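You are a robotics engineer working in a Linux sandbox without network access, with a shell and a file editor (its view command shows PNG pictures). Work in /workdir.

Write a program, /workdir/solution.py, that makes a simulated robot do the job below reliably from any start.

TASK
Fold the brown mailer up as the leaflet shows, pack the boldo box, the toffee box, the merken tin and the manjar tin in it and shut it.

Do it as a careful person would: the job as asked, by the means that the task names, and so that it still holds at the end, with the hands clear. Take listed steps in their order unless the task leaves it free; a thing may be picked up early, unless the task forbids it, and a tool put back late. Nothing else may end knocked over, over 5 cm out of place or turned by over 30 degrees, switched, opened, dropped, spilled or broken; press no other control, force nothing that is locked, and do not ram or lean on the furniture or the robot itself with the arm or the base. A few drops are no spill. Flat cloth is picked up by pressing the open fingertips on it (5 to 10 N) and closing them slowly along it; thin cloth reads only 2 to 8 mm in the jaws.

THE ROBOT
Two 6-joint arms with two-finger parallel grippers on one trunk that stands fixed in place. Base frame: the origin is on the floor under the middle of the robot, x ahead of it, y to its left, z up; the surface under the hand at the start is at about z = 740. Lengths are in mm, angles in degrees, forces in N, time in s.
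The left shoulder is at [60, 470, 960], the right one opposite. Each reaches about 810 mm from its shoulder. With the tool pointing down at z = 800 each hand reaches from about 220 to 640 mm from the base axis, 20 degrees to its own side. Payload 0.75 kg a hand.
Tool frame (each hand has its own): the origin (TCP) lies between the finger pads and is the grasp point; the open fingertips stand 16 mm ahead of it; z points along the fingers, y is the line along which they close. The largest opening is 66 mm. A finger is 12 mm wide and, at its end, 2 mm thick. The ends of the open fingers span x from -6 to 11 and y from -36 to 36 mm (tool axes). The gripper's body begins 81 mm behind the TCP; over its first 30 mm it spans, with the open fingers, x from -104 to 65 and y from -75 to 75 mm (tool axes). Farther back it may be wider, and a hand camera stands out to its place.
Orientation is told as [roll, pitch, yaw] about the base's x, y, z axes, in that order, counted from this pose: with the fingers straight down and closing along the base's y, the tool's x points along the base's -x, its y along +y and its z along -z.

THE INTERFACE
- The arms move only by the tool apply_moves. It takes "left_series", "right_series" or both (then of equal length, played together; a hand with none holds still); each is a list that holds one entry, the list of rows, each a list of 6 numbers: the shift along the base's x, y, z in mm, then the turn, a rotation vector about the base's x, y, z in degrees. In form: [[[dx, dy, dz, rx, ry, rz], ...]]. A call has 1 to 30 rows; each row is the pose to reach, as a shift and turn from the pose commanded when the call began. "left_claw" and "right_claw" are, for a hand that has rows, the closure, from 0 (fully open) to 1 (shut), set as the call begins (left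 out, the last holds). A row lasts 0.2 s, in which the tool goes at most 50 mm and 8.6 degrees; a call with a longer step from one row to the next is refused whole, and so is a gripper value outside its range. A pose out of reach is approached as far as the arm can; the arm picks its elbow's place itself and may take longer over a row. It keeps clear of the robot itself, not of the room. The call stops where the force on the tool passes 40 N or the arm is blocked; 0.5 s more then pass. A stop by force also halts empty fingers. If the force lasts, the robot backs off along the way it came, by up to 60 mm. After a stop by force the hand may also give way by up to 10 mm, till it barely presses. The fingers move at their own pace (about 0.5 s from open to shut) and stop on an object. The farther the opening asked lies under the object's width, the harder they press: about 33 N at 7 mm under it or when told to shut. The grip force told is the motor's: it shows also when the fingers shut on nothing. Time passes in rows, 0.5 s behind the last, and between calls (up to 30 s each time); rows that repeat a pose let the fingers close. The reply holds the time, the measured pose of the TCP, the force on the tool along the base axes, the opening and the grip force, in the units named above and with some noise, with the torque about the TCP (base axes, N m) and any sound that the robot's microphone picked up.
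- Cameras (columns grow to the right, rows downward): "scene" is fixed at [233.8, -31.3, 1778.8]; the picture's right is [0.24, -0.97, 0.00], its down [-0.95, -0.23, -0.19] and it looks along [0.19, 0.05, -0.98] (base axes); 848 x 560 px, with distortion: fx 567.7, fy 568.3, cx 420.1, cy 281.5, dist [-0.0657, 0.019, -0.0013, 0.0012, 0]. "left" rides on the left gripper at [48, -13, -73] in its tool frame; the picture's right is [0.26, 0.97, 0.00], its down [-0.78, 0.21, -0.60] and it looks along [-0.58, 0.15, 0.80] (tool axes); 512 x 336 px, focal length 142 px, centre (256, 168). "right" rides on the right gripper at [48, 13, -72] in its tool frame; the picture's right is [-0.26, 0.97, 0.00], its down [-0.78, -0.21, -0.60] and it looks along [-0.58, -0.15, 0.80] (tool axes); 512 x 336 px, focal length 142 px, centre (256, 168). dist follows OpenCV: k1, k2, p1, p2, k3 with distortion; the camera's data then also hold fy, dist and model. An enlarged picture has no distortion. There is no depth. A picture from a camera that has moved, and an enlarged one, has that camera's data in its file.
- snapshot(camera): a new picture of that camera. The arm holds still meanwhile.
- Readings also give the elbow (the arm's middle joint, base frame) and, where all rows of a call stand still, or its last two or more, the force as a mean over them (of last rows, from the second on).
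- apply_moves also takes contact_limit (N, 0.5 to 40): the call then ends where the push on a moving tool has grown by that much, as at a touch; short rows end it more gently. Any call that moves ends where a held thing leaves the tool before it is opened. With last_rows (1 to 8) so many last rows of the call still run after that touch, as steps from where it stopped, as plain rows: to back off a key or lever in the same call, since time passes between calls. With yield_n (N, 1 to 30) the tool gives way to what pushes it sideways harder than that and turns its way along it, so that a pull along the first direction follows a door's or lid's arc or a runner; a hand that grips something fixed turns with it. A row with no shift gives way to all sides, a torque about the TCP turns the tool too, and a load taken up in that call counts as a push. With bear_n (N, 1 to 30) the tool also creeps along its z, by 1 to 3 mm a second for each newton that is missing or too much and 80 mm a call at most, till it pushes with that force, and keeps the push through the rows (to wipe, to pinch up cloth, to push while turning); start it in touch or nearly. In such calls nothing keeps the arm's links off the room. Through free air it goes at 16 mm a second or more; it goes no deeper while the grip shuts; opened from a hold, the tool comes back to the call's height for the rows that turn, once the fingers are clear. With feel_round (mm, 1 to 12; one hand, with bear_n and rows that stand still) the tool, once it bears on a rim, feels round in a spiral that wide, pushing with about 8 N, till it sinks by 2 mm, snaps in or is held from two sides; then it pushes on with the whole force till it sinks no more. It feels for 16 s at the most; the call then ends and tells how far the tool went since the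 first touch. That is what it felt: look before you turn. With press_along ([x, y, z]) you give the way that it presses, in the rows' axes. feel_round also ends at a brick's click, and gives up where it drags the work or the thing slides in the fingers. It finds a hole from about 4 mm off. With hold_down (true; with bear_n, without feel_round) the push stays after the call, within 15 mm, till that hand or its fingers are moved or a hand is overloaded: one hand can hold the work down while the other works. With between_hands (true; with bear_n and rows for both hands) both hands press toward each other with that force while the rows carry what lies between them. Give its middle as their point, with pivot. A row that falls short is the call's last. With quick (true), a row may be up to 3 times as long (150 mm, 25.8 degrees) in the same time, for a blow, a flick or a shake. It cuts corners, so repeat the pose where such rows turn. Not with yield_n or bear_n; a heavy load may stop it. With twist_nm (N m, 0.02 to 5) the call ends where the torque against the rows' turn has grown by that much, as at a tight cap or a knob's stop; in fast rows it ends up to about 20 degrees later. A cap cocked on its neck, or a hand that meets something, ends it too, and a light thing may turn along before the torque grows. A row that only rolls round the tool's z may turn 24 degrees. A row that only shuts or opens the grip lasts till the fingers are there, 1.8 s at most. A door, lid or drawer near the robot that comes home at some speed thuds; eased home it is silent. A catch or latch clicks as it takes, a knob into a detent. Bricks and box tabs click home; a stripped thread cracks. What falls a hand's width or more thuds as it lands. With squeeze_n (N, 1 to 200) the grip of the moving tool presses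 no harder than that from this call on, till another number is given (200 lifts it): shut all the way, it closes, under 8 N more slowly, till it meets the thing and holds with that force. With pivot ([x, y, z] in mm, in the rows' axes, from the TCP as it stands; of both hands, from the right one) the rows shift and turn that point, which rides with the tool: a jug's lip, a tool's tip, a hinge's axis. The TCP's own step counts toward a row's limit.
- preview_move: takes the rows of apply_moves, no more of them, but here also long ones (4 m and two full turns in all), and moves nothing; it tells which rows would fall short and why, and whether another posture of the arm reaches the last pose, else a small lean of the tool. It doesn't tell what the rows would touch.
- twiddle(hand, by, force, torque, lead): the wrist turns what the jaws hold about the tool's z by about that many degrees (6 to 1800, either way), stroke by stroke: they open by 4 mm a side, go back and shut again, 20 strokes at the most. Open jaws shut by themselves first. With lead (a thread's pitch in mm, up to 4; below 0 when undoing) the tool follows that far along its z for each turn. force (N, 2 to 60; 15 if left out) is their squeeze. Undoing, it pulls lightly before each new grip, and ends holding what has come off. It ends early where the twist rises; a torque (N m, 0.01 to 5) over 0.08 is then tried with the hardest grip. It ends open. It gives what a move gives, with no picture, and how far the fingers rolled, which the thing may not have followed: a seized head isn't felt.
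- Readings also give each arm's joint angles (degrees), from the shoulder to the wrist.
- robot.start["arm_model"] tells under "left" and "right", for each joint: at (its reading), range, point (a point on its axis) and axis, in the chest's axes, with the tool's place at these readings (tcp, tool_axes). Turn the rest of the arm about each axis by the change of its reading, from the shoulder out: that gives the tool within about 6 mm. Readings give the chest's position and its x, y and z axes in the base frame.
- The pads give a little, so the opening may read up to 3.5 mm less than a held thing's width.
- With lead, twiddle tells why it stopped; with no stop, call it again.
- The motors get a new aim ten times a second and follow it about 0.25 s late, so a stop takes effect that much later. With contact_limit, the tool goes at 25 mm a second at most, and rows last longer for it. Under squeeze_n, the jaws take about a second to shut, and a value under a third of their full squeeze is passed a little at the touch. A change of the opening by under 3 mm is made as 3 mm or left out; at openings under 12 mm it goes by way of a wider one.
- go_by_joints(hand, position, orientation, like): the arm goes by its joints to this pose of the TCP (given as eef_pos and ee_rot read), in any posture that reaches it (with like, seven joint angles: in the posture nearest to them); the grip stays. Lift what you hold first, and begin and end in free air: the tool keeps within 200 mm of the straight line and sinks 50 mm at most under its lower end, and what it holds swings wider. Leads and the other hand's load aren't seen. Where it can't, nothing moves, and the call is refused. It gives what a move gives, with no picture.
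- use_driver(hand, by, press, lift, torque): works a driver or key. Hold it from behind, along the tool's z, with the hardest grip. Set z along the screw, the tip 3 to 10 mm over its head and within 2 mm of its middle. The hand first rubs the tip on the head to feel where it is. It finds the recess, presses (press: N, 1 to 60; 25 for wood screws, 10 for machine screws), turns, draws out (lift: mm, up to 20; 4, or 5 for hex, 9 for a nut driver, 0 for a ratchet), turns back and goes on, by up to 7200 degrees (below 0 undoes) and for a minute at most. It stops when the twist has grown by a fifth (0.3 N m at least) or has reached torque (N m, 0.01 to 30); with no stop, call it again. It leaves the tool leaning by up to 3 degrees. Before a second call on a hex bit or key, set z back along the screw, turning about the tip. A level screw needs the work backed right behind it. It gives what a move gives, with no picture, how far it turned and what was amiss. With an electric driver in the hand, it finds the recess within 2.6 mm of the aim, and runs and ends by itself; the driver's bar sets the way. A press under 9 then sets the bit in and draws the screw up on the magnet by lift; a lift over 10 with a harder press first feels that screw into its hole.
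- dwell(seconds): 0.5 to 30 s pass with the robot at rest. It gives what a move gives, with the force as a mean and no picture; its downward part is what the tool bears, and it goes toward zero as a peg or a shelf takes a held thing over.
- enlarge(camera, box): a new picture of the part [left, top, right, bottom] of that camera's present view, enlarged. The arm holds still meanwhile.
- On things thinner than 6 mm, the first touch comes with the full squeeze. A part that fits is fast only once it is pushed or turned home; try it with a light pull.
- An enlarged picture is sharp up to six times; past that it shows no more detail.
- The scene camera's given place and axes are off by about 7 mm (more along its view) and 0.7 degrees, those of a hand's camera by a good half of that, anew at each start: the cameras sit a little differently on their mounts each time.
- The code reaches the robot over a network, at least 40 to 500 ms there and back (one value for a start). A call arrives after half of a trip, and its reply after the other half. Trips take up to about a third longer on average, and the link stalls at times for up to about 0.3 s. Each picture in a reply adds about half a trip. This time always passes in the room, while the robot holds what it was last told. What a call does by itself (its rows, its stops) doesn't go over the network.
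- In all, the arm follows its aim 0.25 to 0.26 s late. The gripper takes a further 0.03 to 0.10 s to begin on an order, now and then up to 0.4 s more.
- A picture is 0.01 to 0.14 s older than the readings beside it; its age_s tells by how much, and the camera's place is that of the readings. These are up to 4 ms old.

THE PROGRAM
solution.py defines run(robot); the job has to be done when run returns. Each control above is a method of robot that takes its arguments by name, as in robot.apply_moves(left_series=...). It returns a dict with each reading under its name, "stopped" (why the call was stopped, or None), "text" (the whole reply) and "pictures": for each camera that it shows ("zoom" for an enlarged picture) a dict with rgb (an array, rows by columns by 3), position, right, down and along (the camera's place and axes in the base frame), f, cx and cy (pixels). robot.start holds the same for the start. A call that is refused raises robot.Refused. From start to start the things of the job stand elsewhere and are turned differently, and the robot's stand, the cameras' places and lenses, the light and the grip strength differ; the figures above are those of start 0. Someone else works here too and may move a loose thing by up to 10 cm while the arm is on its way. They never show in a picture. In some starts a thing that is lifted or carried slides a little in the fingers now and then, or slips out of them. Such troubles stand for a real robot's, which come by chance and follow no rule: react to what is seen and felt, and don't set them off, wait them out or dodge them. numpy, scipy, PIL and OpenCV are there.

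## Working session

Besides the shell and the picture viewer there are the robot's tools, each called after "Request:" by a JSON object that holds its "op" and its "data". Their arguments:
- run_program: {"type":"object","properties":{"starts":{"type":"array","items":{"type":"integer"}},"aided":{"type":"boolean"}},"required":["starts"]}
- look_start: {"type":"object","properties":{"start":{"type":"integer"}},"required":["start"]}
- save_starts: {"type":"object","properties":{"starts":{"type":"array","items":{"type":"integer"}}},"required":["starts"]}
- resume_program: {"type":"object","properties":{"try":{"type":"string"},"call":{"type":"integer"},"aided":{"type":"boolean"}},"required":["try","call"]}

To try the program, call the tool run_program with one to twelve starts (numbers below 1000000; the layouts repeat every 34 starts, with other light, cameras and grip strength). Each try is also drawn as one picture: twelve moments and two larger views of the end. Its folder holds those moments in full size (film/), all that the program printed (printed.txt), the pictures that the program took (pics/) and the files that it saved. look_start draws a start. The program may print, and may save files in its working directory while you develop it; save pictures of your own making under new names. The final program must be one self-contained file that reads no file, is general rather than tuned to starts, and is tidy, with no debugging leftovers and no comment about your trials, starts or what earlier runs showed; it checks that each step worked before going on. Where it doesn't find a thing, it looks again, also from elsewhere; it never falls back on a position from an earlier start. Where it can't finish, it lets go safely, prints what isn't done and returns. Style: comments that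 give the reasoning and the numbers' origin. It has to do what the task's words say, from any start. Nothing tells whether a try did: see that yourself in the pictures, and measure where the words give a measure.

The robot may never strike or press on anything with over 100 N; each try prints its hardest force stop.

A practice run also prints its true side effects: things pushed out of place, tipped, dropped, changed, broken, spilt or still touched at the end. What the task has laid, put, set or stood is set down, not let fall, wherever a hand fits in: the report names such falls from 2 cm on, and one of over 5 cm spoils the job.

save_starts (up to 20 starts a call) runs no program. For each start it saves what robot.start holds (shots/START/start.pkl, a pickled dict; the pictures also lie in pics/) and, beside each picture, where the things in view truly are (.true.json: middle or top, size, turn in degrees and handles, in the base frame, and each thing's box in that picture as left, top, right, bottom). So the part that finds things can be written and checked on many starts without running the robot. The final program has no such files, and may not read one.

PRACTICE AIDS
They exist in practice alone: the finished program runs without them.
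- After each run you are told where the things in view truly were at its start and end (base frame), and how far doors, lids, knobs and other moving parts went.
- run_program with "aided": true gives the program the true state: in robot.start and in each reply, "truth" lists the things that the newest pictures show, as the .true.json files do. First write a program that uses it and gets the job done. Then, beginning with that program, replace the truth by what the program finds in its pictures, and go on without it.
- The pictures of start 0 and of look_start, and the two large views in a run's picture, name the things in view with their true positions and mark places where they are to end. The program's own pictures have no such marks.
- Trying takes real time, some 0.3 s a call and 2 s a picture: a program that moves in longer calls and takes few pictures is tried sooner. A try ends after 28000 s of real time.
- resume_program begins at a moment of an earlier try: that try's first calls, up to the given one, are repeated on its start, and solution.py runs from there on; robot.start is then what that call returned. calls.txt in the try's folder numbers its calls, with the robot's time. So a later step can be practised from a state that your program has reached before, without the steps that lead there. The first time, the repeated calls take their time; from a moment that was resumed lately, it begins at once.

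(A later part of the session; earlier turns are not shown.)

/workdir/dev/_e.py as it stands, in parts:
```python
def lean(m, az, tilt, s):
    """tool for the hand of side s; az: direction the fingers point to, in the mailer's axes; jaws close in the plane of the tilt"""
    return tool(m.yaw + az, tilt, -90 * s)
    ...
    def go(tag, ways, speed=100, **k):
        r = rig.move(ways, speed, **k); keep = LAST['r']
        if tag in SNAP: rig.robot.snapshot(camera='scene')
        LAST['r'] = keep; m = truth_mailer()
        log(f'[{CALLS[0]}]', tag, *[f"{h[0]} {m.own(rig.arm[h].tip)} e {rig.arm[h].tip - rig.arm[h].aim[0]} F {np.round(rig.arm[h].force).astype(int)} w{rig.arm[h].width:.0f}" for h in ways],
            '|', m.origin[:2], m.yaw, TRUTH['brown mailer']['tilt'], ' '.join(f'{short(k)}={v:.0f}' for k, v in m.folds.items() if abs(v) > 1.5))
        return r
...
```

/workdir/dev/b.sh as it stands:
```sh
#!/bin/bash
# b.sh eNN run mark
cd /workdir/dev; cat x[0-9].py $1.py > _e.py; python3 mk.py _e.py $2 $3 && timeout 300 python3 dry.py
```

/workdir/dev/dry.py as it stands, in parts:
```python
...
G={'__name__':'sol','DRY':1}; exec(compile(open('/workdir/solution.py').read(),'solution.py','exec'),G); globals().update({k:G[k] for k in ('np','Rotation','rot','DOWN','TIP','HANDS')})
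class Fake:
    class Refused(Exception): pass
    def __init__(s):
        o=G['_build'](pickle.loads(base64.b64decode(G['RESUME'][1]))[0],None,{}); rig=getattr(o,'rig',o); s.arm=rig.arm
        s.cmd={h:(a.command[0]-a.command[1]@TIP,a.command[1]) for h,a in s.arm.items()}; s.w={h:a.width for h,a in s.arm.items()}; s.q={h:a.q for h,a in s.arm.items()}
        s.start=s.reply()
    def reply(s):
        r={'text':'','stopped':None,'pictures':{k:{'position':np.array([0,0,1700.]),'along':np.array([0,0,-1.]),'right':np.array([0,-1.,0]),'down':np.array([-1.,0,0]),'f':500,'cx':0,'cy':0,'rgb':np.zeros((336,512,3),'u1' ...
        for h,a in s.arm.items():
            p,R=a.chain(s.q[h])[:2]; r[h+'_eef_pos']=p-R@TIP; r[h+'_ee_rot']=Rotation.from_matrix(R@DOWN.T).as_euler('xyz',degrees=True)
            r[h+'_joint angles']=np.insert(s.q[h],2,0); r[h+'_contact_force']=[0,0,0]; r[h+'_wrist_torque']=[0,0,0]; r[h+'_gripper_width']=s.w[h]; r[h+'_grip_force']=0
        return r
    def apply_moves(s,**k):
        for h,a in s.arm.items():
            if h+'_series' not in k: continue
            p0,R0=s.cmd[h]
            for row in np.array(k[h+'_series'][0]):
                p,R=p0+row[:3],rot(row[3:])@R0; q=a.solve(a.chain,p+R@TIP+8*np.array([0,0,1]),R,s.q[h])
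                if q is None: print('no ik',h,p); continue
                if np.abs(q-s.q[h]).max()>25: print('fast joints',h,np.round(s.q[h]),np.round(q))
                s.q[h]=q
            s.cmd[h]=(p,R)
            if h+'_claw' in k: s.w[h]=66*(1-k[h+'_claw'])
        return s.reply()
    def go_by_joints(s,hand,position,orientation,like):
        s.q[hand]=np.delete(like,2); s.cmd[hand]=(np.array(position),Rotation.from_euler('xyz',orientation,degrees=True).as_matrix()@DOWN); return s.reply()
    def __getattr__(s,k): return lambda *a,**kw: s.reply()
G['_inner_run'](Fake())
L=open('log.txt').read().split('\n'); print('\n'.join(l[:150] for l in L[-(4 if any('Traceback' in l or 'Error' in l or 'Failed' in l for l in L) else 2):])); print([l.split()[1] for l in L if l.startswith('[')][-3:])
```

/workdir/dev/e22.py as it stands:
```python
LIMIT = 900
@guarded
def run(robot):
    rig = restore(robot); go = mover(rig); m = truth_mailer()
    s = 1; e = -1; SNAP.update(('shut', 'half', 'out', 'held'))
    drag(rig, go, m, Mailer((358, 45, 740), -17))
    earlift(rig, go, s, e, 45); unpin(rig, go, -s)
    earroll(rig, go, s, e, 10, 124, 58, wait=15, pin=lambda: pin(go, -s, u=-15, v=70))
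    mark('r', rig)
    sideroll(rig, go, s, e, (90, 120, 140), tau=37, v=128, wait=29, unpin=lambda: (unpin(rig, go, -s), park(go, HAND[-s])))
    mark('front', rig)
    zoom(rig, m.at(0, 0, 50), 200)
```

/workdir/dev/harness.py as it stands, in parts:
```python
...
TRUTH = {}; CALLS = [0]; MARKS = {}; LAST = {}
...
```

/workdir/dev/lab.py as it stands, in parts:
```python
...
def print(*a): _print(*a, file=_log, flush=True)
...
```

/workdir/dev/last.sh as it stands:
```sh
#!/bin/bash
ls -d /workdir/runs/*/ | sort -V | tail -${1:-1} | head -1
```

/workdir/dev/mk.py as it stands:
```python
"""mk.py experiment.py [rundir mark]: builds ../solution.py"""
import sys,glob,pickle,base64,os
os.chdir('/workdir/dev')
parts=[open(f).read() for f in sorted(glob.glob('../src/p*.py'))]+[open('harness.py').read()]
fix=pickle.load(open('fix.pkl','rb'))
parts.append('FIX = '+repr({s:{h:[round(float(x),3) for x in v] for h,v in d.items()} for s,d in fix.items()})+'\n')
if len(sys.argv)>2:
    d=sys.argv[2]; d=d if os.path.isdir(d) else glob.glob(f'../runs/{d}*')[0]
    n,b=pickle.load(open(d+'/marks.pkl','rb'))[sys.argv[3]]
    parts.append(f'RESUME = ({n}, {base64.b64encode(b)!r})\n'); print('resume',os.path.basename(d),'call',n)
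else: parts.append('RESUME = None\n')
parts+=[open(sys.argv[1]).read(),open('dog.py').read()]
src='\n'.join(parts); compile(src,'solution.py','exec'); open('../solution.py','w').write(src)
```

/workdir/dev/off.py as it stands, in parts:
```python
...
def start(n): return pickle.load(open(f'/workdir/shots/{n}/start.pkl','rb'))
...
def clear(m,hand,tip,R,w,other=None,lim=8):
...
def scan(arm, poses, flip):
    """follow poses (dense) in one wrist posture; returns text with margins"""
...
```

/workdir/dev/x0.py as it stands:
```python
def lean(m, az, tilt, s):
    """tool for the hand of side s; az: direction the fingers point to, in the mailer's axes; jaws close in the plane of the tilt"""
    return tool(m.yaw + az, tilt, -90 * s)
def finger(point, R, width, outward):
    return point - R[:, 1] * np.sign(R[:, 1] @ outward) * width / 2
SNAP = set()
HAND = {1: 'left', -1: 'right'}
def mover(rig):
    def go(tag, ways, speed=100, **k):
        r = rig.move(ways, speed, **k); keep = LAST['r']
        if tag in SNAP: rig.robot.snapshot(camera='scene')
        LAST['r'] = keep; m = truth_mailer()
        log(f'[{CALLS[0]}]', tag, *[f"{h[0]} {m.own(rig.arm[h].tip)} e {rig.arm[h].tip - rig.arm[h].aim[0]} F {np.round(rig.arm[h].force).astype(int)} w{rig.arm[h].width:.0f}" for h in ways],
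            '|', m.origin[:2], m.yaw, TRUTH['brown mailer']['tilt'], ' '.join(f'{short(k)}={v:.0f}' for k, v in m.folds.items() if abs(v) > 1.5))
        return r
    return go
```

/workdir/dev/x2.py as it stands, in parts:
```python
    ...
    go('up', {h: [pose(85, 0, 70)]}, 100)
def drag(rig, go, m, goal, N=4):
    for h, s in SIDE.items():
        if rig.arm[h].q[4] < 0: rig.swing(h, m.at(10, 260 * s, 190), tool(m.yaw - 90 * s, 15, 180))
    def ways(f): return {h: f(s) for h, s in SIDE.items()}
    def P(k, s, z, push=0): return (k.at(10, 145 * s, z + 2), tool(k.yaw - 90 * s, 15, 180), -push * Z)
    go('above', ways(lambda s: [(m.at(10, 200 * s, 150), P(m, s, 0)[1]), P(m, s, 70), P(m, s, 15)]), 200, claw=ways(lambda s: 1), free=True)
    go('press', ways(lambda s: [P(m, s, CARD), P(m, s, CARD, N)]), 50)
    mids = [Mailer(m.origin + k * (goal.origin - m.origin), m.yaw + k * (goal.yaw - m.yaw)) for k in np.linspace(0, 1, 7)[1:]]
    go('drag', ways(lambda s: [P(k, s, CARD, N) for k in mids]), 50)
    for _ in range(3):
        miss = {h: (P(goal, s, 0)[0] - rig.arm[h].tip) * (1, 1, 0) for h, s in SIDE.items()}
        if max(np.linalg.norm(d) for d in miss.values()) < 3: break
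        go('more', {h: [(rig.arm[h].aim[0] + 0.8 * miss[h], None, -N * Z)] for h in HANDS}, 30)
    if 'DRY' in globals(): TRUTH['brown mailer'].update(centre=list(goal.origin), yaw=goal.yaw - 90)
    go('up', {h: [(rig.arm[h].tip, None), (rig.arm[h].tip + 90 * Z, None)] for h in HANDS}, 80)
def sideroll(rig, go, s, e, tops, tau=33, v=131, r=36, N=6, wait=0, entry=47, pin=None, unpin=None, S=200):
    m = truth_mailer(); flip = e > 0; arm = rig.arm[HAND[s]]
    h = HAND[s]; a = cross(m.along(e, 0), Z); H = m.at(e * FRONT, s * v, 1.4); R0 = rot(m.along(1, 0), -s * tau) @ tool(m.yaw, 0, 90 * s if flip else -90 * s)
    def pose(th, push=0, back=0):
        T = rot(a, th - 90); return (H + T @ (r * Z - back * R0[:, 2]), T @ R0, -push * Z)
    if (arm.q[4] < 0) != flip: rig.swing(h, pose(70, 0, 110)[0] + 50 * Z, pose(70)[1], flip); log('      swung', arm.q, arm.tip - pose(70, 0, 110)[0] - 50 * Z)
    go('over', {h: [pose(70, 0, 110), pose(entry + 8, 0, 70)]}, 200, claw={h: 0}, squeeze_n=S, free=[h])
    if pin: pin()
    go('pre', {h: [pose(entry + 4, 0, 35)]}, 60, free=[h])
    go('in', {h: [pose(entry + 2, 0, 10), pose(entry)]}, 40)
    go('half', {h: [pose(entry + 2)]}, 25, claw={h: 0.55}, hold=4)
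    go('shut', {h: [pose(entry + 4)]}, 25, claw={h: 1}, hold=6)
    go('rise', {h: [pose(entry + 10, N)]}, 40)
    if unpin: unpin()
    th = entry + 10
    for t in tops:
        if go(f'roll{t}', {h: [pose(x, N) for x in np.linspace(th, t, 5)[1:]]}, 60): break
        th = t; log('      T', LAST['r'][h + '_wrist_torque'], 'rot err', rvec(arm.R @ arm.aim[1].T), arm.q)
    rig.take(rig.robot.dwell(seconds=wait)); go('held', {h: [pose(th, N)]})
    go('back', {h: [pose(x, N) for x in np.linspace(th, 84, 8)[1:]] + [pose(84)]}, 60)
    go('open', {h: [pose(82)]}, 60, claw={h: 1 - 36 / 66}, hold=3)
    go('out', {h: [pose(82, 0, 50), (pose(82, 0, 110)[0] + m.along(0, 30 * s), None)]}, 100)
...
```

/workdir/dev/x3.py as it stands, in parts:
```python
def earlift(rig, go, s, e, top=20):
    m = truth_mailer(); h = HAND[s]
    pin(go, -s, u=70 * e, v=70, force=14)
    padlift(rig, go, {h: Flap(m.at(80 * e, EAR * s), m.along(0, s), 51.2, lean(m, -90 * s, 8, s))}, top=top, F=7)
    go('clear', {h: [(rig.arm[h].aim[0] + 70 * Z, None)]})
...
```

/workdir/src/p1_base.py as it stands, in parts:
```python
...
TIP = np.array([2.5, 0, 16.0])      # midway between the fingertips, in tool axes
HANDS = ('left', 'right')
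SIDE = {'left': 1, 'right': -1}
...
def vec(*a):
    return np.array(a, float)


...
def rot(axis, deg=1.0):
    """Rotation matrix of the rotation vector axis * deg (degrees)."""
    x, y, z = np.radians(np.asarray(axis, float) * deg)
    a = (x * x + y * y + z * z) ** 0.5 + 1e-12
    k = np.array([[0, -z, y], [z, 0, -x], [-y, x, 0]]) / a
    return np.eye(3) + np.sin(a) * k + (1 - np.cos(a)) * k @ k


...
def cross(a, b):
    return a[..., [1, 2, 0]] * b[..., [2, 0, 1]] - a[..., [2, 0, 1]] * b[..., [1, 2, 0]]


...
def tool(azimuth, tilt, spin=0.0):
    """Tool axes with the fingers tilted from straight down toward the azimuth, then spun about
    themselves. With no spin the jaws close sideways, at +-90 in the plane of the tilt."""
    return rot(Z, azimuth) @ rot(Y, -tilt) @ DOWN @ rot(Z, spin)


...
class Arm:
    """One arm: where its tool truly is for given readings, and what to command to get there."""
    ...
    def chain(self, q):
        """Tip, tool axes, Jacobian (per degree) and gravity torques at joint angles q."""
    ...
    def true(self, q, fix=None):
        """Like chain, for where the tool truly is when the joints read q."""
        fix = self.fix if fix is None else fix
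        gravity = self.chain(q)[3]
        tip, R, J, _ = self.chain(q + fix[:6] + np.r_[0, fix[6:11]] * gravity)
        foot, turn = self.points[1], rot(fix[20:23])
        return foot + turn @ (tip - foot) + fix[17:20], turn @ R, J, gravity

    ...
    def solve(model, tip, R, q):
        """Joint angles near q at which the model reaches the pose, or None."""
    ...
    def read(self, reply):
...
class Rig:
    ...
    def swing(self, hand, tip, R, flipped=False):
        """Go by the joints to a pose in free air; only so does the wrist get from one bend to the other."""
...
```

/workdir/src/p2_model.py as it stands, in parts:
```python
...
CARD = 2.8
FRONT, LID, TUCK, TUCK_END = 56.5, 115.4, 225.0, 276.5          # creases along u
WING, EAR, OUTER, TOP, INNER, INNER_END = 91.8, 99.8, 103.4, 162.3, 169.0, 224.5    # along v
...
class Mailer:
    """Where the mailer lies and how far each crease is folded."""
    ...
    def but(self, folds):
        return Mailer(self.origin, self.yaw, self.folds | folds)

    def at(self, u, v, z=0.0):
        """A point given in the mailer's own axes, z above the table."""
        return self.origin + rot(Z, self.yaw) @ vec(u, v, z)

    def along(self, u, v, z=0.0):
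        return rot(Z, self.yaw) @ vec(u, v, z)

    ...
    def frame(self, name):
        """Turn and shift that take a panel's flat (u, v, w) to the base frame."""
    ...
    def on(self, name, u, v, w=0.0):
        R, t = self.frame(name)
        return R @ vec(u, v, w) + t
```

```bash
cd /workdir; grep -v "over \|above\|   at" $(dev/last.sh)/log.txt | cut -c1-170; tail -3 runs/054_start23/calls.txt | cut -c1-100
```

```text
[55] press l [  7.8 144.8   4.2] e [-2.2  0.1 -0.6] F [ 4 -2  5] w0 r [  10.  -145.7    4.9] e [-0.1 -0.7  0.1] F [3 2 8] w0 | [277.  29.] -9.0 0 b=87 Lbear=6
[56] drag l [ 22.3 144.9   4. ] e [-3.6 -3.6 -0.8] F [-11   6   6] w0 r [  13.8 -139.6    5.2] e [-5.4  2.6  0.4] F [-8 -9  7] w0 | [345.  44.] -16.0 0 b=79 Lbear=6
[57] more l [ 22.2 144.4   3.9] e [-4.7 -7.  -0.9] F [-11   5   7] w0 r [  15.8 -140.6    5.1] e [-6.   3.2  0.3] F [-5 -4  4] w0 | [347.  44.] -16.0 0 b=78 Lbear=6
[58] more l [ 21.2 146.6   4.3] e [-6.5 -6.8 -0.5] F [10 -9 -4] w0 r [  17.9 -142.3    5.3] e [-5.8  2.8  0.5] F [-4 -3  4] w0 | [347.  45.] -16.0 0 b=79 Lbear=6
[59] up l [ 20.7 143.9  93.8] e [-1.2 -2.5 -0.5] F [-1  0 -8] w0 r [  15.9 -141.8   97.9] e [-1.8  1.   2.6] F [ 1  1 -7] w0 | [347.  45.] -16.0 0 b=73 Lbear=6
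   ![61] right hand out of reach, approached as far as the arm can: row 3 (row 3: the arm would meet the robot's body; short by 4.0 mm and 1.0 degrees)
[61] pin r [-69.5 -70.8   5.2] e [0. 0. 0.] F [0 1 9] w0 | [347.  45.] -16.0 0 b=73 Lbear=6
[63] pre l [-80.3 120.5  14.7] e [-0.5 -0.7  0.1] F [ 2 -2  5] w66 | [347.  45.] -16.0 0 b=79 Lbear=6
[64] touch l [-82.  121.7   4.1] e [-1.8  1.  -0.5] F [ 2 -2 10] w66 | [347.  45.] -16.0 0 b=71 Lbear=6
[65] push l [-81.2 116.8   5.1] e [-1.6 -1.1  0.5] F [-6 11  3] w66 | [347.  45.] -16.0 0 b=71 Lbear=6
[66] lift l [-82.4  98.6  44.5] e [-1.6 -1.5 -1. ] F [ 0  3 -7] w66 | [348.  44.] -16.0 0 b=72 Lfear=53 Lbear=6
[67] off l [-81.5 125.4   9.2] e [-1.4 -0.5 -0.4] F [ 2 -2  5] w66 | [347.  44.] -16.0 0 b=71 Lfear=25 Lbear=6
[68] clear l [-82.1 126.7  80.7] e [-1.7  0.9  1.1] F [-1  0 -8] w66 | [347.  44.] -16.0 0 b=71 Lfear=25 Lbear=6
   ![69] right hand out of reach, approached as far as the arm can: row 1 (row 1: the arm would meet the robot's body; short by 6.0 mm and 3.0 degrees)
[69] unpin r [-69.7 -70.    5. ] e [0. 0. 0.] F [ 1 -1 11] w0 | [347.  44.] -16.0 0 b=71 Lfear=25 Lbear=6
[71] pre l [-80.6 124.9  14.1] e [ 4.2 -2.1  0.2] F [-6  6  4] w66 | [347.  44.] -16.0 0 b=71 Lfear=25 Lbear=6
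[72] down l [-83.7 122.4   7.9] e [ 1.  -2.1  2.9] F [-3  3  5] w66 | [347.  44.] -16.0 0 b=71 Lfear=25 Lbear=6
[74] shut l [-83.  121.1   7.4] e [ 2.3 -3.6  2.4] F [-1  2  5] w51 | [348.  44.] -16.0 0 b=72 Lfear=24 Lbear=6
      grip 19.0 edge 2.9999999999999383 54.4999999999994
[75] roll10 l [-82.5 122.8   7.9] e [-0.9 -0.5 -1.1] F [-6  4  2] w51 | [347.  46.] -15.0 0 f=9 b=73 Lfear=15 Lbear=6
      grip 18.5 rot err [ 0.2 -0.5  0.1]
[76] roll58 l [-71.8 123.   25.9] e [-2.   1.3 -1.3] F [-12  10   9] w51 | [345.  45.] -17.0 0 f=55 b=70 Lfear=12
      grip 18.0 rot err [-1.2 -0.6 -0.2]
[78] pin r [-23.9 -69.3   5.1] e [-6.3  2.5 -0.4] F [ 0  2 15] w0 | [346.  45.] -16.0 0 f=56 b=66 Lfear=12
[80] back l [-76.2 123.9  20.4] e [-1.3  0.7 -1.4] F [11 -9 -7] w51 | [345.  45.] -16.0 0 f=38 b=66 Lfear=13
[81] open l [-75.9 119.2  25.9] e [ 1.  -3.2  4. ] F [-1  0 -5] w58 | [346.  45.] -17.0 0 f=30 b=66 Lfear=20
[82] up1 l [-69.3 122.3  33.5] e [ 0.3 -2.1  2.6] F [-1  1 -7] w58 | [346.  45.] -17.0 0 f=30 b=66 Lfear=20
[83] up l [-33.8 135.8 106.2] e [0.3 0.9 1.5] F [11 -8 -3] w58 | [346.  45.] -17.0 0 f=30 b=66 Lfear=20
--- mark r at call 83
[85] pre l [-95.5 148.8  51.9] e [ 2.1 -0.6  0.8] F [-3  4  7] w66 | [347.  45.] -17.0 0 f=30 b=66 Lfear=20
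[86] in l [-80.6 128.   26.6] e [ 1.4 -0.1 -1.1] F [-3  4 10] w66 | [347.  45.] -17.0 0 f=30 b=66 Lfear=20
[88] half l [-80.9 126.2  28.1] e [-0.3 -1.5 -0.5] F [ -4   1 -11] w30 | [347.  45.] -17.0 0 f=30 b=66 Lfear=20
[90] shut l [-76.7 127.7  30.2] e [ 2.3 -1.   0.9] F [-4  2 -8] w2 | [346.  45.] -17.0 0 f=48 b=66
[91] rise l [-72.8 129.2  32.2] e [ 1.  -0.4  0.6] F [-5  3 -4] w2 | [346.  45.] -16.0 0 f=54 b=66
[92] unpin r [ -18.8 -112.6  117.4] e [-0.7 -1.  -0.8] F [ 6 11 -4] w0 | [347.  45.] -16.0 0 f=54 b=67
[93] park r [ 101.2 -413.8  199.9] e [ 0.2 -1.6 -0.1] F [ 9  2 -1] w0 | [347.  44.] -16.0 0 f=54 b=66 Lbear=6
[94] roll90 l [-56.2 129.8  38.6] e [ 1.4 -0.7  1.2] F [-7  2  9] w2 | [349.  43.] -16.0 0 f=86 b=66 Lfear=2 Lbear=6
      T [-0.3, -0.33, 0.16] rot err [ 0.4 -1.2 -1.9] [ 27.4  26.1 121.   60.2  43.1  44.3]
[95] roll120 l [-37.4 130.1  33.7] e [ 2.3 -0.3  1.2] F [-7  3 10] w2 | [349.  43.] -16.0 0 f=117 b=66 Lfear=3 Lbear=6
      T [-0.44, -0.3, 0.32] rot err [-0.1 -1.6 -2.4] [25.2 42.1 94.4 42.6 72.9 76.7]
[96] roll140 l [-27.8 130.5  27.2] e [1.5 0.2 2.7] F [-11   5  15] w2 | [348.  43.] -16.0 0 f=136 b=66 Lbear=6
      T [-0.09, -0.37, 0.21] rot err [-0.4 -0.7 -2.9] [24.4 56.6 74.6 41.8 94.3 91.9]
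[99] held l [-27.5 130.6  26.8] e [1.8 0.3 2.3] F [-3  2 12] w2 | [348.  43.] -16.0 0 f=137 b=66 Lbear=6
[100] back l [-55.  132.3  38.3] e [ 3.3 -1.   1.1] F [ 2 -1 -8] w2 | [348.  42.] -15.0 2 f=83 b=66 Lfear=3 Lbear=6 Lout=2
[101] open l [-60.4 133.3  36.4] e [ 1.6  1.  -0.6] F [ 9 -3 -7] w36 | [350.  42.] -15.0 0 f=81 b=66 Lfear=9 Lbear=6
[103] out l [-70.1 229.2 122.5] e [ 0.6  0.6 -1.5] F [ 0 -1 -8] w36 | [350.  42.] -15.0 0 f=81 b=66 Lfear=9 Lbear=6
--- mark front at call 103
51 145.7 s apply_moves
52 146.0 s snapshot
53 146.6 s enlarge
```

```bash
cd /workdir/dev; python3 - <<'E'
s=open('dry.py').read()
s=s.replace("class Fake:","""O={}; exec(open('/workdir/dev/off.py').read(),O); WATCH=os.environ.get('WATCH','lid,tuck,wing').split(','); HITS={}
def check(s,h):
    a=s.arm[h]; tip,R=a.true(s.q[h])[:2]; m=G['truth_mailer'](); other=[k for k in HANDS if k!=h][0]
    for c in O['clear'](m,h,tip,R,s.w[h],(other,*s.arm[other].true(s.q[other])[:2],s.w[other]),lim=6).split(', '):
        k,d=c.rsplit(' ',1)
        if k=='hands' and int(d)<25 or 'plate' in k or 'table' in k and not k.startswith('fing') or any(w in k for w in WATCH):
            key=(G['CALLS'][0]+1,h[0]); HITS.setdefault(key,{}); HITS[key][k]=min(HITS[key].get(k,99),int(d))
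class Fake:""")
s=s.replace("""                s.q[h]=q
""","""                s.q[h]=q; s.n=getattr(s,'n',0)+1
                if s.n%2==0: check(s,h)
""")
s=s.replace("            s.cmd[h]=(p,R)\n","            s.cmd[h]=(p,R); check(s,h)\n")
s=s.replace("q=a.solve(a.chain,p+R@TIP+8*np.array([0,0,1]),R,s.q[h])","q=a.solve(a.chain,p+R@TIP,R,s.q[h])")
s+="""
tags={int(l[1:l.index(']')]):l.split()[1] for l in L if l.startswith('[')}
for (n,h),d in HITS.items(): print(n,tags.get(n,tags.get(n+1)),h,d)
"""
open('dry.py','w').write(s)
# the stand-in goes exactly to the planned joints
s=open('dry.py').read()
s=s.replace("G['_inner_run'](Fake())","""G['Arm'].command_for=lambda a,q,strain,drag: a.chain(q+0*strain)[:2]
G['_inner_run'](Fake())""")
open('dry.py','w').write(s)
E
time ./b.sh e22 054 back
```

```text
resume 054_start23 call 52
EXC  = r
  File "/workdir/dev/dry.py", line 32, in apply_moves
    s.q[h]=q; s.n=getattr(s,'n',0)+1
                  ~~~~~~~~~~~~~~~~^~
TypeError: unsupported operand type(s) for +: 'function' and 'int'

                  ~~~~~~~~~~~~~~~~^~
TypeError: unsupported operand type(s) for +: 'function' and 'int'


[]
real	0m1.163s
user	0m1.015s
sys	0m0.144s
```

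```bash
cd /workdir/dev; sed -i "s/s.n=getattr(s,'n',0)+1/s.n+=1/; s/^    class Refused(Exception): pass/    n=0\n    class Refused(Exception): pass/" dry.py; time ./b.sh e22 054 back
```

```text
resume 054_start23 call 52
--- mark front at call 101

['back', 'open', 'out']
54 above l {'rail/left wing': 2}
54 above r {'rail/right wing': 5}
56 drag l {'cube/left wing': -10}
56 drag r {'rail/right wing': -19, 'fing+/right wing': -13, 'cube/lid': -14, 'cube/right wing': -16, 'motor/right wing': -5, 'fing-/right wing': 3}
57 up l {'rail/left wing': 2}
57 up r {'rail/right wing': 3}
74 roll58 l {'wrist/left wing': -16, 'motor/left wing': 1, 'd405/lid': -4}
78 back l {'wrist/left wing': -16, 'd405/lid': 5}
81 up l {'rail/left wing': -12}
94 roll140 l {'cube/left wing': 6, 'rail/table': -1}
96 held l {'rail/table': -1}
real	0m7.769s
user	0m7.829s
sys	0m0.105s
```

```bash
cd /workdir/dev; sed -i 's/k.at(10, 145 \* s, z + 2)/k.at(0, 148 * s, z + 2)/; s/m.at(10, 200 \* s, 150)/m.at(0, 200 * s, 150)/' x2.py; sed -i 's/pin(go, -s, u=70 \* e, v=70, force=14)/pin(go, -s, u=70 if e > 0 else -50, v=60, force=14)/' x3.py; sed -i 's/earroll(rig, go, s, e, 10, 124, 58, wait=15, pin=lambda: pin(go, -s, u=-15, v=70))/earroll(rig, go, s, e, 25, 120, 58, wait=15, pin=lambda: pin(go, -s, u=-25, v=70))/' e22.py; ./b.sh e22 054 back
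```

```text
resume 054_start23 call 52
--- mark front at call 101

['back', 'open', 'out']
54 above l {'rail/left wing': 6}
54 above r {'rail/right wing': 6}
56 drag l {'cube/left wing': -15}
56 drag r {'rail/right wing': -17, 'fing+/right wing': -11, 'cube/lid': -10, 'cube/right wing': -8, 'motor/right wing': 5}
57 up l {'rail/left wing': 6}
74 roll58 l {'rail/table': -1}
94 roll140 l {'cube/left wing': 6, 'rail/table': -1}
96 held l {'rail/table': -1}
```

```bash
cd /workdir/dev; sed -i 's/25, 120, 58, wait/25, 120, 54, wait/' e22.py; ./b.sh e22 054 back | head -3
cat >> off.py <<'E'
def ep(m,e,tau,rad,z,al,back=0,spin=-90,s=1,wall=88):
    """pinch on an ear, folded by al about its crease"""
    nm='back' if e>0 else 'front'; k=m.but({nm:wall}); Q,t=k.frame(nm)
    up=Q@vec(e,0,0); P=k.on(nm,e*(FRONT+z),s*EAR); out=m.along(0,s)
    R0=rot(cross(m.along(e,0),Z),wall-90)@rot(m.along(1,0),-s*tau)@tool(m.yaw,0,spin*s); T=rot(up*e*s,al)
    return P+T@(rad*out-back*R0[:,2]),T@R0
E
cat > _t.py <<'E'
exec(open('off.py').read())
st=start(23); s=1; h='left'; arm=Arm(h,st)
for e,nm,opts in ((1,'back',((40,90),(40,-90),(55,90))),(-1,'front',((0,90),(0,-90),(15,90),(15,-90)))):
 for tau,spin in opts:
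  for X0,Y0,yaw in [(350,42,-16),(350,0,0),(330,40,0),(350,-40,15)]:
    m=Mailer((X0,Y0,740),yaw,{'back':80,'front':80})
    P=[ep(m,e,tau,28,36,al,0,spin) for al in np.arange(0,141,10)]
    print(nm,tau,spin,X0,Y0,yaw,scan(arm,P,False),'|',scan(arm,P,True))
  m=Mailer((350,0,740),0,{'back':80,'front':80})
  print('    ',[(al,[c for c in clear(m.but({nm:88,f'left {nm} ear':al}),h,*ep(m,e,tau,28,36,al,0,spin),2.8,lim=6).split(', ') if c and not(c.startswith('fing') and (nm+' ear' in c))]) for al in (0,45,90,120,135,145)])
E
timeout 280 python3 _t.py
```

```text
resume 054_start23 call 52
--- mark front at call 101

back 40 90 350 42 -16 BAD margin -134(q4) |q5|>6 q3>78 | BAD margin 23(q2) |q5|>6 q3>78
back 40 90 350 0 0 BAD margin -119(q4) |q5|>7 q3>58 | BAD margin 13(q2) |q5|>7 q3>58
back 40 90 330 40 0 BAD margin -116(q4) |q5|>12 q3>76 | BAD margin 22(q2) |q5|>12 q3>76
back 40 90 350 -40 15 BAD margin -97(q4) |q5|>8 q3>20 | BAD margin -5(q2) |q5|>7 q3>20
     [(0, ['fing+/left wing 4', 'fing-/left wing 4']), (45, []), (90, []), (120, ['d405/tuck 3']), (135, ['rail/lid -13', 'd405/tuck -5']), (145, ['fing-/back 6', 'fing-/lid 0', 'rail/lid -29', 'd405/tuck -10'])]
back 40 -90 350 42 -16 BAD margin -134(q4) |q5|>7 q3>78 | BAD margin -73(q6) |q5|>7 q3>78
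back 40 -90 350 0 0 BAD margin -119(q4) |q5|>8 q3>57 | BAD margin -71(q6) |q5|>8 q3>57
back 40 -90 330 40 0 BAD margin -115(q4) |q5|>13 q3>75 | BAD margin -63(q6) |q5|>13 q3>75
back 40 -90 350 -40 15 lost at 14 | lost at 14
     [(0, ['fing+/left wing 4', 'fing-/left wing 4', 'cube/left wing -1']), (45, ['cube/left wing 4']), (90, []), (120, []), (135, ['rail/lid -8', 'd405/front 3']), (145, ['fing+/back 6', 'fing+/lid 0', 'rail/lid -26', 'd405/front 2'])]
back 55 90 350 42 -16 BAD margin -119(q4) |q5|>32 q3>76 | ok  margin 18(q2) |q5|>32 q3>76
back 55 90 350 0 0 BAD margin -96(q4) |q5|>33 q3>48 | ok  margin 5(q2) |q5|>33 q3>48
back 55 90 330 40 0 BAD margin -96(q4) |q5|>39 q3>69 | ok  margin 14(q2) |q5|>39 q3>69
back 55 90 350 -40 15 lost at 14 | lost at 14
     [(0, []), (45, []), (90, ['cube/front 1', 'cube/left front ear 1']), (120, ['cube/front -10']), (135, ['rail/lid 3']), (145, ['rail/lid -17'])]
front 0 90 350 42 -16 BAD margin -18(q6) |q5|>43 q3>100 | BAD margin -3(q4) |q5|>43 q3>100
front 0 90 350 0 0 ok  margin 5(q6) |q5|>46 q3>92 | BAD margin -3(q4) |q5|>46 q3>92
front 0 90 330 40 0 ok  margin 4(q6) |q5|>41 q3>104 | BAD margin -3(q4) |q5|>41 q3>104
front 0 90 350 -40 15 ok  margin 25(q6) |q5|>52 q3>80 | BAD margin -3(q4) |q5|>52 q3>80
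     [(0, []), (45, []), (90, []), (120, ['fing+/front 4']), (135, ['fing+/front 0']), (145, ['fing+/front -3'])]
front 0 -90 350 42 -16 ok  margin 39(q2) |q5|>42 q3>98 | BAD margin -18(q6) |q5|>42 q3>98
front 0 -90 350 0 0 ok  margin 27(q6) |q5|>45 q3>90 | BAD margin -3(q4) |q5|>45 q3>90
front 0 -90 330 40 0 ok  margin 27(q6) |q5|>40 q3>103 | BAD margin -3(q4) |q5|>40 q3>103
front 0 -90 350 -40 15 ok  margin 4(q6) |q5|>51 q3>78 | BAD margin -3(q4) |q5|>51 q3>78
     [(0, []), (45, []), (90, []), (120, ['fing-/front 4']), (135, ['fing-/front 0']), (145, ['fing-/front -3'])]
front 15 90 350 42 -16 BAD margin -15(q6) |q5|>35 q3>84 | BAD margin -10(q4) |q5|>34 q3>84
front 15 90 350 0 0 BAD margin 2(q6) |q5|>29 q3>74 | BAD margin -5(q4) |q5|>28 q3>74
front 15 90 330 40 0 BAD margin 2(q6) |q5|>24 q3>89 | BAD margin -5(q4) |q5|>24 q3>89
front 15 90 350 -40 15 ok  margin 19(q2) |q5|>29 q3>61 | BAD margin -3(q4) |q5|>29 q3>61
     [(0, []), (45, []), (90, []), (120, []), (135, ['fing+/front 4']), (145, ['fing+/front 0'])]
front 15 -90 350 42 -16 ok  margin 30(q2) |q5|>34 q3>82 | BAD margin -15(q6) |q5|>34 q3>82
front 15 -90 350 0 0 ok  margin 25(q2) |q5|>28 q3>72 | BAD margin -5(q4) |q5|>28 q3>72
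front 15 -90 330 40 0 ok  margin 32(q2) |q5|>24 q3>87 | BAD margin -5(q4) |q5|>24 q3>87
front 15 -90 350 -40 15 ok  margin 10(q6) |q5|>28 q3>59 | BAD margin -2(q4) |q5|>28 q3>59
     [(0, []), (45, []), (90, ['d405/lid -17', 'd405/tuck 6', 'd405/left wing -19']), (120, ['d405/lid -14']), (135, ['fing-/front 4']), (145, ['fing-/front 0'])]
```

Request:
{"op": "resume_program", "data": {"try": "054_start23", "call": 52, "aided": true}}

```text
start 23: the program ran to its end; ended at 284 s after 49 calls; force stops 0; side effects: none; picture: runs/056_start23/film.png
truly, at the start (base frame, mm): brown mailer middle [358.0, -11.0, 741.0], turned -96.0 degrees; boldo box middle [606.0, 305.0, 755.0], turned 84.0 degrees; brown mailer inside top [362.0, -12.0, 743.0], turned -96.0 degrees; toffee box middle [384.0, 352.0, 751.0], turned 166.0 degrees; merken tin middle [440.0, -312.0, 755.0], turned -35.0 degrees; manjar tin middle [524.0, -247.0, 755.0], turned -176.0 degrees; brown mailer left inner wall middle [379.0, 186.0, 741.0], turned to 0.0 degrees (shut 90.0, open 0.0); brown mailer right outer wall middle [343.0, -143.0, 741.0], turned to -0.0 degrees (shut 90.0, open 0.0); brown mailer left wall top middle [376.0, 154.0, 741.0], turned to 0.0 degrees (shut 90.0, open 0.0); brown mailer right wall top middle [340.0, -176.0, 741.0], turned to 0.0 degrees (shut 90.0, open 0.0); brown mailer right front ear middle [260.0, -126.0, 741.0], turned to -0.0 degrees (shut 90.0, open 0.0); brown mailer left outer wall middle [372.0, 121.0, 741.0], turned to -0.0 degrees (shut 90.0, open 0.0); brown mailer right inner wall middle [336.0, -208.0, 741.0], turned to 0.0 degrees (shut 90.0, open 0.0); brown mailer right back ear middle [428.0, -145.0, 741.0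], turned to 0.0 degrees (shut 90.0, open 0.0); brown mailer left front ear middle [287.0, 122.0, 741.0], turned to -0.0 degrees (shut 90.0, open 0.0); brown mailer left back ear middle [455.0, 104.0, 741.0], turned to 0.0 degrees (shut 90.0, open 0.0)
truly, at the end (base frame, mm): brown mailer middle [331.0, 41.0, 741.0], turned -103.0 degrees; boldo box middle [606.0, 305.0, 755.0], turned 84.0 degrees; brown mailer inside top [335.0, 40.0, 743.0], turned -103.0 degrees; toffee box middle [384.0, 352.0, 751.0], turned 166.0 degrees; merken tin middle [440.0, -312.0, 755.0], turned -35.0 degrees; manjar tin middle [524.0, -247.0, 755.0], turned -176.0 degrees; brown mailer left inner wall middle [377.0, 233.0, 742.0], turned to 0.0 degrees (shut 90.0, open 0.0); brown mailer left front ear middle [284.0, 178.0, 763.0], turned to 21.5 degrees (shut 90.0, open 0.0); brown mailer left wall top middle [369.0, 202.0, 742.0], turned to 0.4 degrees (shut 90.0, open 0.0); brown mailer left outer wall middle [362.0, 170.0, 742.0], turned to 0.0 degrees (shut 90.0, open 0.0); brown mailer left back ear middle [420.0, 148.0, 769.0], turned to 6.6 degrees (shut 90.0, open 0.0); brown mailer left lid wing middle [446.0, 130.0, 851.0], turned to -0.4 degrees (shut 90.0, open 0.0); brown mailer front wall middle [251.0, 59.0, 755.0], turned to 27.8 degrees (shut 90.0, open 0.0); brown mailer lid middle [419.0, 20.0, 850.0], turned to 0.1 degrees (shut 90.0, open 0.0); brown mailer back wall middle [395.0, 25.0, 770.0], turned to 72.7 degrees (shut 90.0, open 0.0); brown mailer right inner wall middle [286.0, -152.0, 742.0], turned to -0.1 degrees (shut 90.0, open 0.0)
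truly, parts that move: brown mailer left inner wall turns from 90 (shut) to 0 (open) degrees: 0 at the start, 0 to 0.1 on the way, 0 at the end; brown mailer right outer wall turns from 90 (shut) to 0 (open) degrees: -0 at the start, -0 to 0.1 on the way, 0 at the end; brown mailer left wall top turns from 90 (shut) to 0 (open) degrees: 0 at the start, 0 to 0.5 on the way, 0.4 at the end; brown mailer right wall top turns from 90 (shut) to 0 (open) degrees: 0 at the start, 0 to 0.3 on the way, 0.3 at the end; brown mailer right front ear turns from 90 (shut) to 0 (open) degrees: -0 at the start, -0 to 0.9 on the way, 0.8 at the end; brown mailer left outer wall turns from 90 (shut) to 0 (open) degrees: -0 at the start, -0 to 0.6 on the way, 0 at the end; brown mailer right inner wall turns from 90 (shut) to 0 (open) degrees: 0 at the start, -0.1 to 0 on the way, -0.1 at the end; brown mailer right back ear turns from 90 (shut) to 0 (open) degrees: 0 at the start, -1.2 to 0 on the way, -1.1 at the end
```

```bash
cd /workdir; grep -v "over \|above\|   at" $(dev/last.sh)/log.txt | cut -c1-170 | sed 's/ e \[[^]]*\]//g; s/ F \[[^]]*\]//g'
```

```text
[55] press l [ -1.5 148.6   4.5] w0 r [   1.2 -148.7    5.4] w0 | [277.  29.] -9.0 0 b=87 Lbear=6
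[56] drag l [ 33.3 151.    4. ] w0 r [  13.8 -140.7    5.2] w0 | [330.  46.] -14.0 0 b=73 Lbear=6
[57] more l [ 35.1 150.1   4. ] w0 r [  15.  -142.     5.1] w0 | [332.  46.] -13.0 0 b=72 Lbear=6
[58] up l [ 36.1 146.5  94.7] w0 r [  13.  -141.7   97.1] w0 | [332.  46.] -13.0 0 b=72 Lbear=6
[60] pin r [-49.9 -61.6   5.2] w0 | [332.  46.] -13.0 0 b=72 Lbear=6
[62] pre l [-79.9 121.4  14.1] w66 | [332.  46.] -13.0 0 b=73 Lbear=6
[63] touch l [-81.2 121.5   4.5] w66 | [332.  46.] -13.0 0 b=73 Lbear=6
[64] push l [-81.5 117.8   4.7] w66 | [332.  45.] -13.0 0 b=73 Lbear=6
[65] lift l [-82.5  97.1  44.6] w66 | [332.  45.] -13.0 0 b=73 Lfear=55 Lbear=6
[66] off l [-81.  125.2   8.4] w66 | [332.  45.] -13.0 0 b=73 Lfear=26 Lbear=6
[67] clear l [-79.  126.2  79.4] w66 | [332.  45.] -13.0 0 b=73 Lfear=26 Lbear=6
[68] unpin r [ -53.1 -103.6  116.2] w0 | [332.  46.] -13.0 0 b=73 Lfear=26 Lbear=6
[70] pre l [-85.4 125.7  14.3] w66 | [332.  46.] -13.0 0 b=73 Lfear=26 Lbear=6
[71] down l [-83.4 119.6   7.1] w66 | [332.  46.] -13.0 0 b=73 Lfear=26 Lbear=6
[73] shut l [-82.5 119.6   7.1] w51 | [332.  45.] -13.0 0 b=72 Lfear=25 Lbear=6
      grip 18.9 edge 2.813003401992059 54.301760743684646
[74] roll10 l [-81.9 121.3   8.1] w51 | [330.  46.] -13.0 0 f=9 b=73 Lfear=18 Lbear=6
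      grip 18.3 rot err [ 0.4 -0.2 -0.3]
[75] roll54 l [-71.1 122.   25.3] w51 | [332.  44.] -13.0 0 f=52 b=73 Lfear=16 Lbear=6
      grip 18.8 rot err [-0.1 -0.6 -0.9]
[77] pin r [-25.6 -71.2   5.1] w0 | [332.  44.] -13.0 0 f=52 b=73 Lfear=16 Lbear=6
[79] back l [-77.  122.7  19. ] w51 | [332.  43.] -13.0 0 f=35 b=73 Lfear=15 Lbear=6
[80] open l [-78.2 122.1  22.9] w58 | [333.  43.] -13.0 0 f=28 b=73 Lfear=22 Lbear=6
[81] up1 l [-70.5 128.1  32.1] w58 | [333.  43.] -13.0 0 f=28 b=73 Lfear=22 Lbear=6
[82] up l [-40.4 151.6 103.7] w58 | [333.  43.] -13.0 0 f=28 b=73 Lfear=22 Lbear=6
--- mark r at call 82
   ![84] left hand out of reach, approached as far as the arm can: row 1 (row 1: the arm would meet the robot's body; short by 13.0 mm and 2.0 degrees)
[84] pre l [-107.9  169.6   78.8] w66 | [333.  43.] -13.0 0 f=28 b=73 Lfear=22 Lbear=6
   ![85] left hand out of reach, approached as far as the arm can: row 1 (row 1: the arm would meet the robot's body; short by 17.0 mm and 1.0 degrees)
[85] in l [-108.1  169.7   78.7] w66 | [333.  43.] -13.0 0 f=28 b=73 Lfear=22 Lbear=6
   ![86] left hand out of reach, approached as far as the arm can: row 1 (row 1: the arm would meet the robot's body; short by 12.0 mm and 1.0 degrees)
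[87] half l [-109.   169.2   77.1] w30 | [333.  43.] -13.0 0 f=28 b=73 Lfear=22 Lbear=6
   ![88] left hand out of reach, approached as far as the arm can: row 1 (row 1: the arm would meet the robot's body; short by 14.0 mm and 1.0 degrees)
[89] shut l [-109.3  169.2   76.9] w0 | [333.  43.] -13.0 0 f=28 b=73 Lfear=22 Lbear=6
   ![90] left hand out of reach, approached as far as the arm can: row 1 (row 1: the arm would meet the robot's body; short by 17.0 mm and 1.0 degrees)
[90] rise l [-109.5  169.3   76.9] w0 | [333.  43.] -13.0 0 f=28 b=73 Lfear=22 Lbear=6
[91] unpin r [ -26.8 -113.3  106. ] w0 | [331.  41.] -13.0 0 f=28 b=73 Lfear=22 Lbear=6
[92] park r [  86.4 -413.4  189. ] w0 | [331.  41.] -13.0 0 f=28 b=73 Lfear=22 Lbear=7
   ![93] left hand out of reach, approached as far as the arm can: row 1 (row 1: the arm would meet the robot's body; short by 20.0 mm and 2.0 degrees)
[93] roll90 l [-108.5  171.8   76.7] w0 | [331.  41.] -13.0 0 f=28 b=73 Lfear=22 Lbear=7
   ![95] left hand out of reach, approached as far as the arm can: row 1 (row 1: the arm would meet the robot's body; short by 24.0 mm and 1.0 degrees)
[96] held l [-109.2  171.7   76.5] w0 | [331.  41.] -13.0 0 f=28 b=73 Lfear=22 Lbear=7
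   ![97] left hand out of reach, approached as far as the arm can: row 1 (row 1: the arm would meet the robot's body; short by 20.0 mm and 1.0 degrees)
[97] back l [-109.2  171.7   76.5] w0 | [331.  41.] -13.0 0 f=28 b=73 Lfear=22 Lbear=7
   ![98] left hand out of reach, approached as far as the arm can: row 1 (row 1: the arm would meet the robot's body; short by 19.0 mm and 4.0 degrees)
[98] open l [-108.4  171.9   76.8] w36 | [331.  41.] -13.0 0 f=28 b=73 Lfear=22 Lbear=7
[100] out l [-73.5 225.7 114.9] w36 | [331.  41.] -13.0 0 f=28 b=73 Lfear=22 Lbear=7
--- mark front at call 100
```

```bash
cd /workdir/dev; python3 - <<'E'
s=open('x2.py').read()
a=s.index('def drag'); b=s.index('def sideroll')
s=s[:a]+'''def drag(rig, go, m, goal, N=8, u=-15):
    for h, s in SIDE.items():
        if rig.arm[h].q[4] < 0: rig.swing(h, m.at(10, 260 * s, 190), lean(m, -90 * s, 12, -s))
    def ways(f): return {h: f(s) for h, s in SIDE.items()}
    def P(k, s, z, push=0):
        d = goal.at(u, 148 * s) - m.at(u, 148 * s)
        return (k.at(u, 148 * s, z), tool(k.yaw - 90 * s, 6, 180), push * (0.35 * d / max(15, np.linalg.norm(d)) * (k is not m) - Z))
    go('above', ways(lambda s: [(m.at(u, 200 * s, 150), P(m, s, 0)[1]), P(m, s, 70), P(m, s, 15)]), 200, claw=ways(lambda s: 1), free=True)
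    go('press', ways(lambda s: [P(m, s, CARD + 1), P(m, s, CARD + 1, N)]), 50)
    mids = [Mailer(m.origin + k * (goal.origin - m.origin), m.yaw + k * (goal.yaw - m.yaw)) for k in np.linspace(0, 1, 7)[1:]]
    for k in mids[1::2]: go('drag', ways(lambda s: [P(k, s, CARD + 1, N)]), 50)
    for _ in range(3):
        miss = {h: (P(goal, s, 0)[0] - rig.arm[h].tip) * (1, 1, 0) for h, s in SIDE.items()}
        if max(np.linalg.norm(d) for d in miss.values()) < 3: break
        go('more', {h: [(rig.arm[h].aim[0] + 0.8 * miss[h], None, rig.arm[h].push)] for h in HANDS}, 30)
    if 'DRY' in globals(): TRUTH['brown mailer'].update(centre=list(goal.origin), yaw=goal.yaw - 90)
    go('up', {h: [(rig.arm[h].tip, None), (rig.arm[h].tip + 90 * Z + goal.along(0, 30 * s), None)] for h, s in SIDE.items()}, 80)
'''+s[b:]
open('x2.py','w').write(s)
E
sed -i 's/Mailer((358, 45, 740), -17))/Mailer((385, 15, 740), -9), u=-5)/' e22.py; ./b.sh e22 054 back
```

```text
resume 054_start23 call 52
EXC ^^^^^^^^^^^^^^^^^^^^^^^^^^^^^^^^^^^^
  File "solution.py", line 291, in swing
    raise Failed(f'the {hand} hand cannot reach {np.round(tip)}')
sol.Failed: the left hand cannot reach [323. 284. 930.]

    raise Failed(f'the {hand} hand cannot reach {np.round(tip)}')
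sol.Failed: the left hand cannot reach [323. 284. 930.]


[]
```

```bash
cd /workdir/dev; sed -i 's/lean(m, -90 \* s, 12, -s))/tool(m.yaw - 90 * s, 15, 180))/' x2.py; ./b.sh e22 054 back
```

```text
resume 054_start23 call 52
--- mark front at call 103

['back', 'open', 'out']
54 above l {'rail/left wing': 6}
55 press l {'rail/left wing': 3}
55 press r {'rail/right wing': 4}
56 drag l {'rail/left wing': -7}
56 drag r {'rail/right wing': -8}
57 drag l {'fing-/left wing': 3, 'rail/left wing': -7, 'cube/lid': 2, 'cube/left wing': -14, 'fing+/left wing': 6, 'motor/left wing': 2}
57 drag r {'fing+/right wing': 2, 'rail/right wing': -9, 'cube/lid': 1, 'cube/right wing': -16, 'motor/right wing': -4}
58 drag l {'fing+/left wing': 4, 'rail/left wing': -6, 'motor/left wing': -1, 'cube/left wing': 4}
58 drag r {'fing-/right wing': 0, 'rail/right wing': -10, 'motor/right wing': -5, 'cube/lid': 3, 'cube/right wing': 2}
59 up l {'rail/left wing': 3}
59 up r {'rail/right wing': 4}
76 roll54 l {'rail/table': 5}
96 roll140 l {'rail/table': -1}
98 held l {'rail/table': -1}
```

```bash
cd /workdir/dev; sed -i 's/tool(k.yaw - 90 \* s, 6, 180), push/tool(k.yaw - 90 * s, 13, 180), push/; s/CARD + 1, N/CARD + 2, N/g; s/P(m, s, CARD + 1)/P(m, s, CARD + 2)/' x2.py; sed -i 's/, u=-5)/, u=-12)/' e22.py; ./b.sh e22 054 back | grep -v " drag "
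```

```text
resume 054_start23 call 52
--- mark front at call 103

['back', 'open', 'out']
54 above r {'rail/plate': 6}
55 press r {'rail/plate': -2}
76 roll54 l {'rail/table': 5}
96 roll140 l {'rail/table': -1}
98 held l {'rail/table': -1}
```

Request:
{"op": "resume_program", "data": {"try": "054_start23", "call": 52, "aided": true}}

```text
start 23: the program ran to its end; ended at 301 s after 55 calls; force stops 1, the hardest at 42 N; side effects: none; picture: runs/057_start23/film.png
truly, at the start (base frame, mm): brown mailer middle [358.0, -11.0, 741.0], turned -96.0 degrees; boldo box middle [606.0, 305.0, 755.0], turned 84.0 degrees; brown mailer inside top [362.0, -12.0, 743.0], turned -96.0 degrees; toffee box middle [384.0, 352.0, 751.0], turned 166.0 degrees; merken tin middle [440.0, -312.0, 755.0], turned -35.0 degrees; manjar tin middle [524.0, -247.0, 755.0], turned -176.0 degrees; brown mailer left inner wall middle [379.0, 186.0, 741.0], turned to 0.0 degrees (shut 90.0, open 0.0); brown mailer right outer wall middle [343.0, -143.0, 741.0], turned to -0.0 degrees (shut 90.0, open 0.0); brown mailer left wall top middle [376.0, 154.0, 741.0], turned to 0.0 degrees (shut 90.0, open 0.0); brown mailer right wall top middle [340.0, -176.0, 741.0], turned to 0.0 degrees (shut 90.0, open 0.0); brown mailer right front ear middle [260.0, -126.0, 741.0], turned to -0.0 degrees (shut 90.0, open 0.0); brown mailer left outer wall middle [372.0, 121.0, 741.0], turned to -0.0 degrees (shut 90.0, open 0.0); brown mailer right inner wall middle [336.0, -208.0, 741.0], turned to 0.0 degrees (shut 90.0, open 0.0); brown mailer right back ear middle [428.0, -145.0, 741.0], turned to 0.0 degrees (shut 90.0, open 0.0); brown mailer left front ear middle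 [287.0, 122.0, 741.0], turned to -0.0 degrees (shut 90.0, open 0.0); brown mailer left back ear middle [455.0, 104.0, 741.0], turned to 0.0 degrees (shut 90.0, open 0.0)
truly, at the end (base frame, mm): brown mailer middle [389.0, 20.0, 741.0], turned -98.0 degrees; boldo box middle [606.0, 305.0, 755.0], turned 84.0 degrees; brown mailer inside top [393.0, 20.0, 743.0], turned -98.0 degrees; toffee box middle [384.0, 352.0, 751.0], turned 166.0 degrees; merken tin middle [440.0, -312.0, 755.0], turned -35.0 degrees; manjar tin middle [524.0, -247.0, 755.0], turned -176.0 degrees; brown mailer left inner wall middle [418.0, 216.0, 743.0], turned to 0.0 degrees (shut 90.0, open 0.0); brown mailer left front ear middle [351.0, 152.0, 770.0], turned to 8.6 degrees (shut 90.0, open 0.0); brown mailer left wall top middle [413.0, 184.0, 742.0], turned to 0.8 degrees (shut 90.0, open 0.0); brown mailer left outer wall middle [408.0, 152.0, 742.0], turned to 0.8 degrees (shut 90.0, open 0.0); brown mailer left back ear middle [468.0, 135.0, 769.0], turned to 6.6 degrees (shut 90.0, open 0.0); brown mailer left lid wing middle [495.0, 120.0, 851.0], turned to -0.3 degrees (shut 90.0, open 0.0); brown mailer front wall middle [329.0, 29.0, 770.0], turned to 81.4 degrees (shut 90.0, open 0.0); brown mailer lid middle [478.0, 8.0, 851.0], turned to -0.0 degrees (shut 90.0, open 0.0); brown mailer back wall middle [454.0, 11.0, 770.0], turned to 73.0 degrees (shut 90.0, open 0.0); brown mailer right inner wall middle [361.0, -176.0, 742.0], turned to -0.1 degrees (shut 90.0, open 0.0)
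truly, parts that move: brown mailer left inner wall turns from 90 (shut) to 0 (open) degrees: 0 at the start, 0 to 0.1 on the way, 0 at the end; brown mailer right outer wall turns from 90 (shut) to 0 (open) degrees: -0 at the start, -0 to 0.1 on the way, 0.1 at the end; brown mailer left wall top turns from 90 (shut) to 0 (open) degrees: 0 at the start, 0 to 0.9 on the way, 0.8 at the end; brown mailer right wall top turns from 90 (shut) to 0 (open) degrees: 0 at the start, 0 to 0.3 on the way, 0.3 at the end; brown mailer right front ear turns from 90 (shut) to 0 (open) degrees: -0 at the start, -0 to 0.9 on the way, 0.8 at the end; brown mailer left outer wall turns from 90 (shut) to 0 (open) degrees: -0 at the start, -0.1 to 1.2 on the way, 0.8 at the end; brown mailer right inner wall turns from 90 (shut) to 0 (open) degrees: 0 at the start, -0.1 to 0 on the way, -0.1 at the end; brown mailer right back ear turns from 90 (shut) to 0 (open) degrees: 0 at the start, -1.2 to 0 on the way, -1.1 at the end
```

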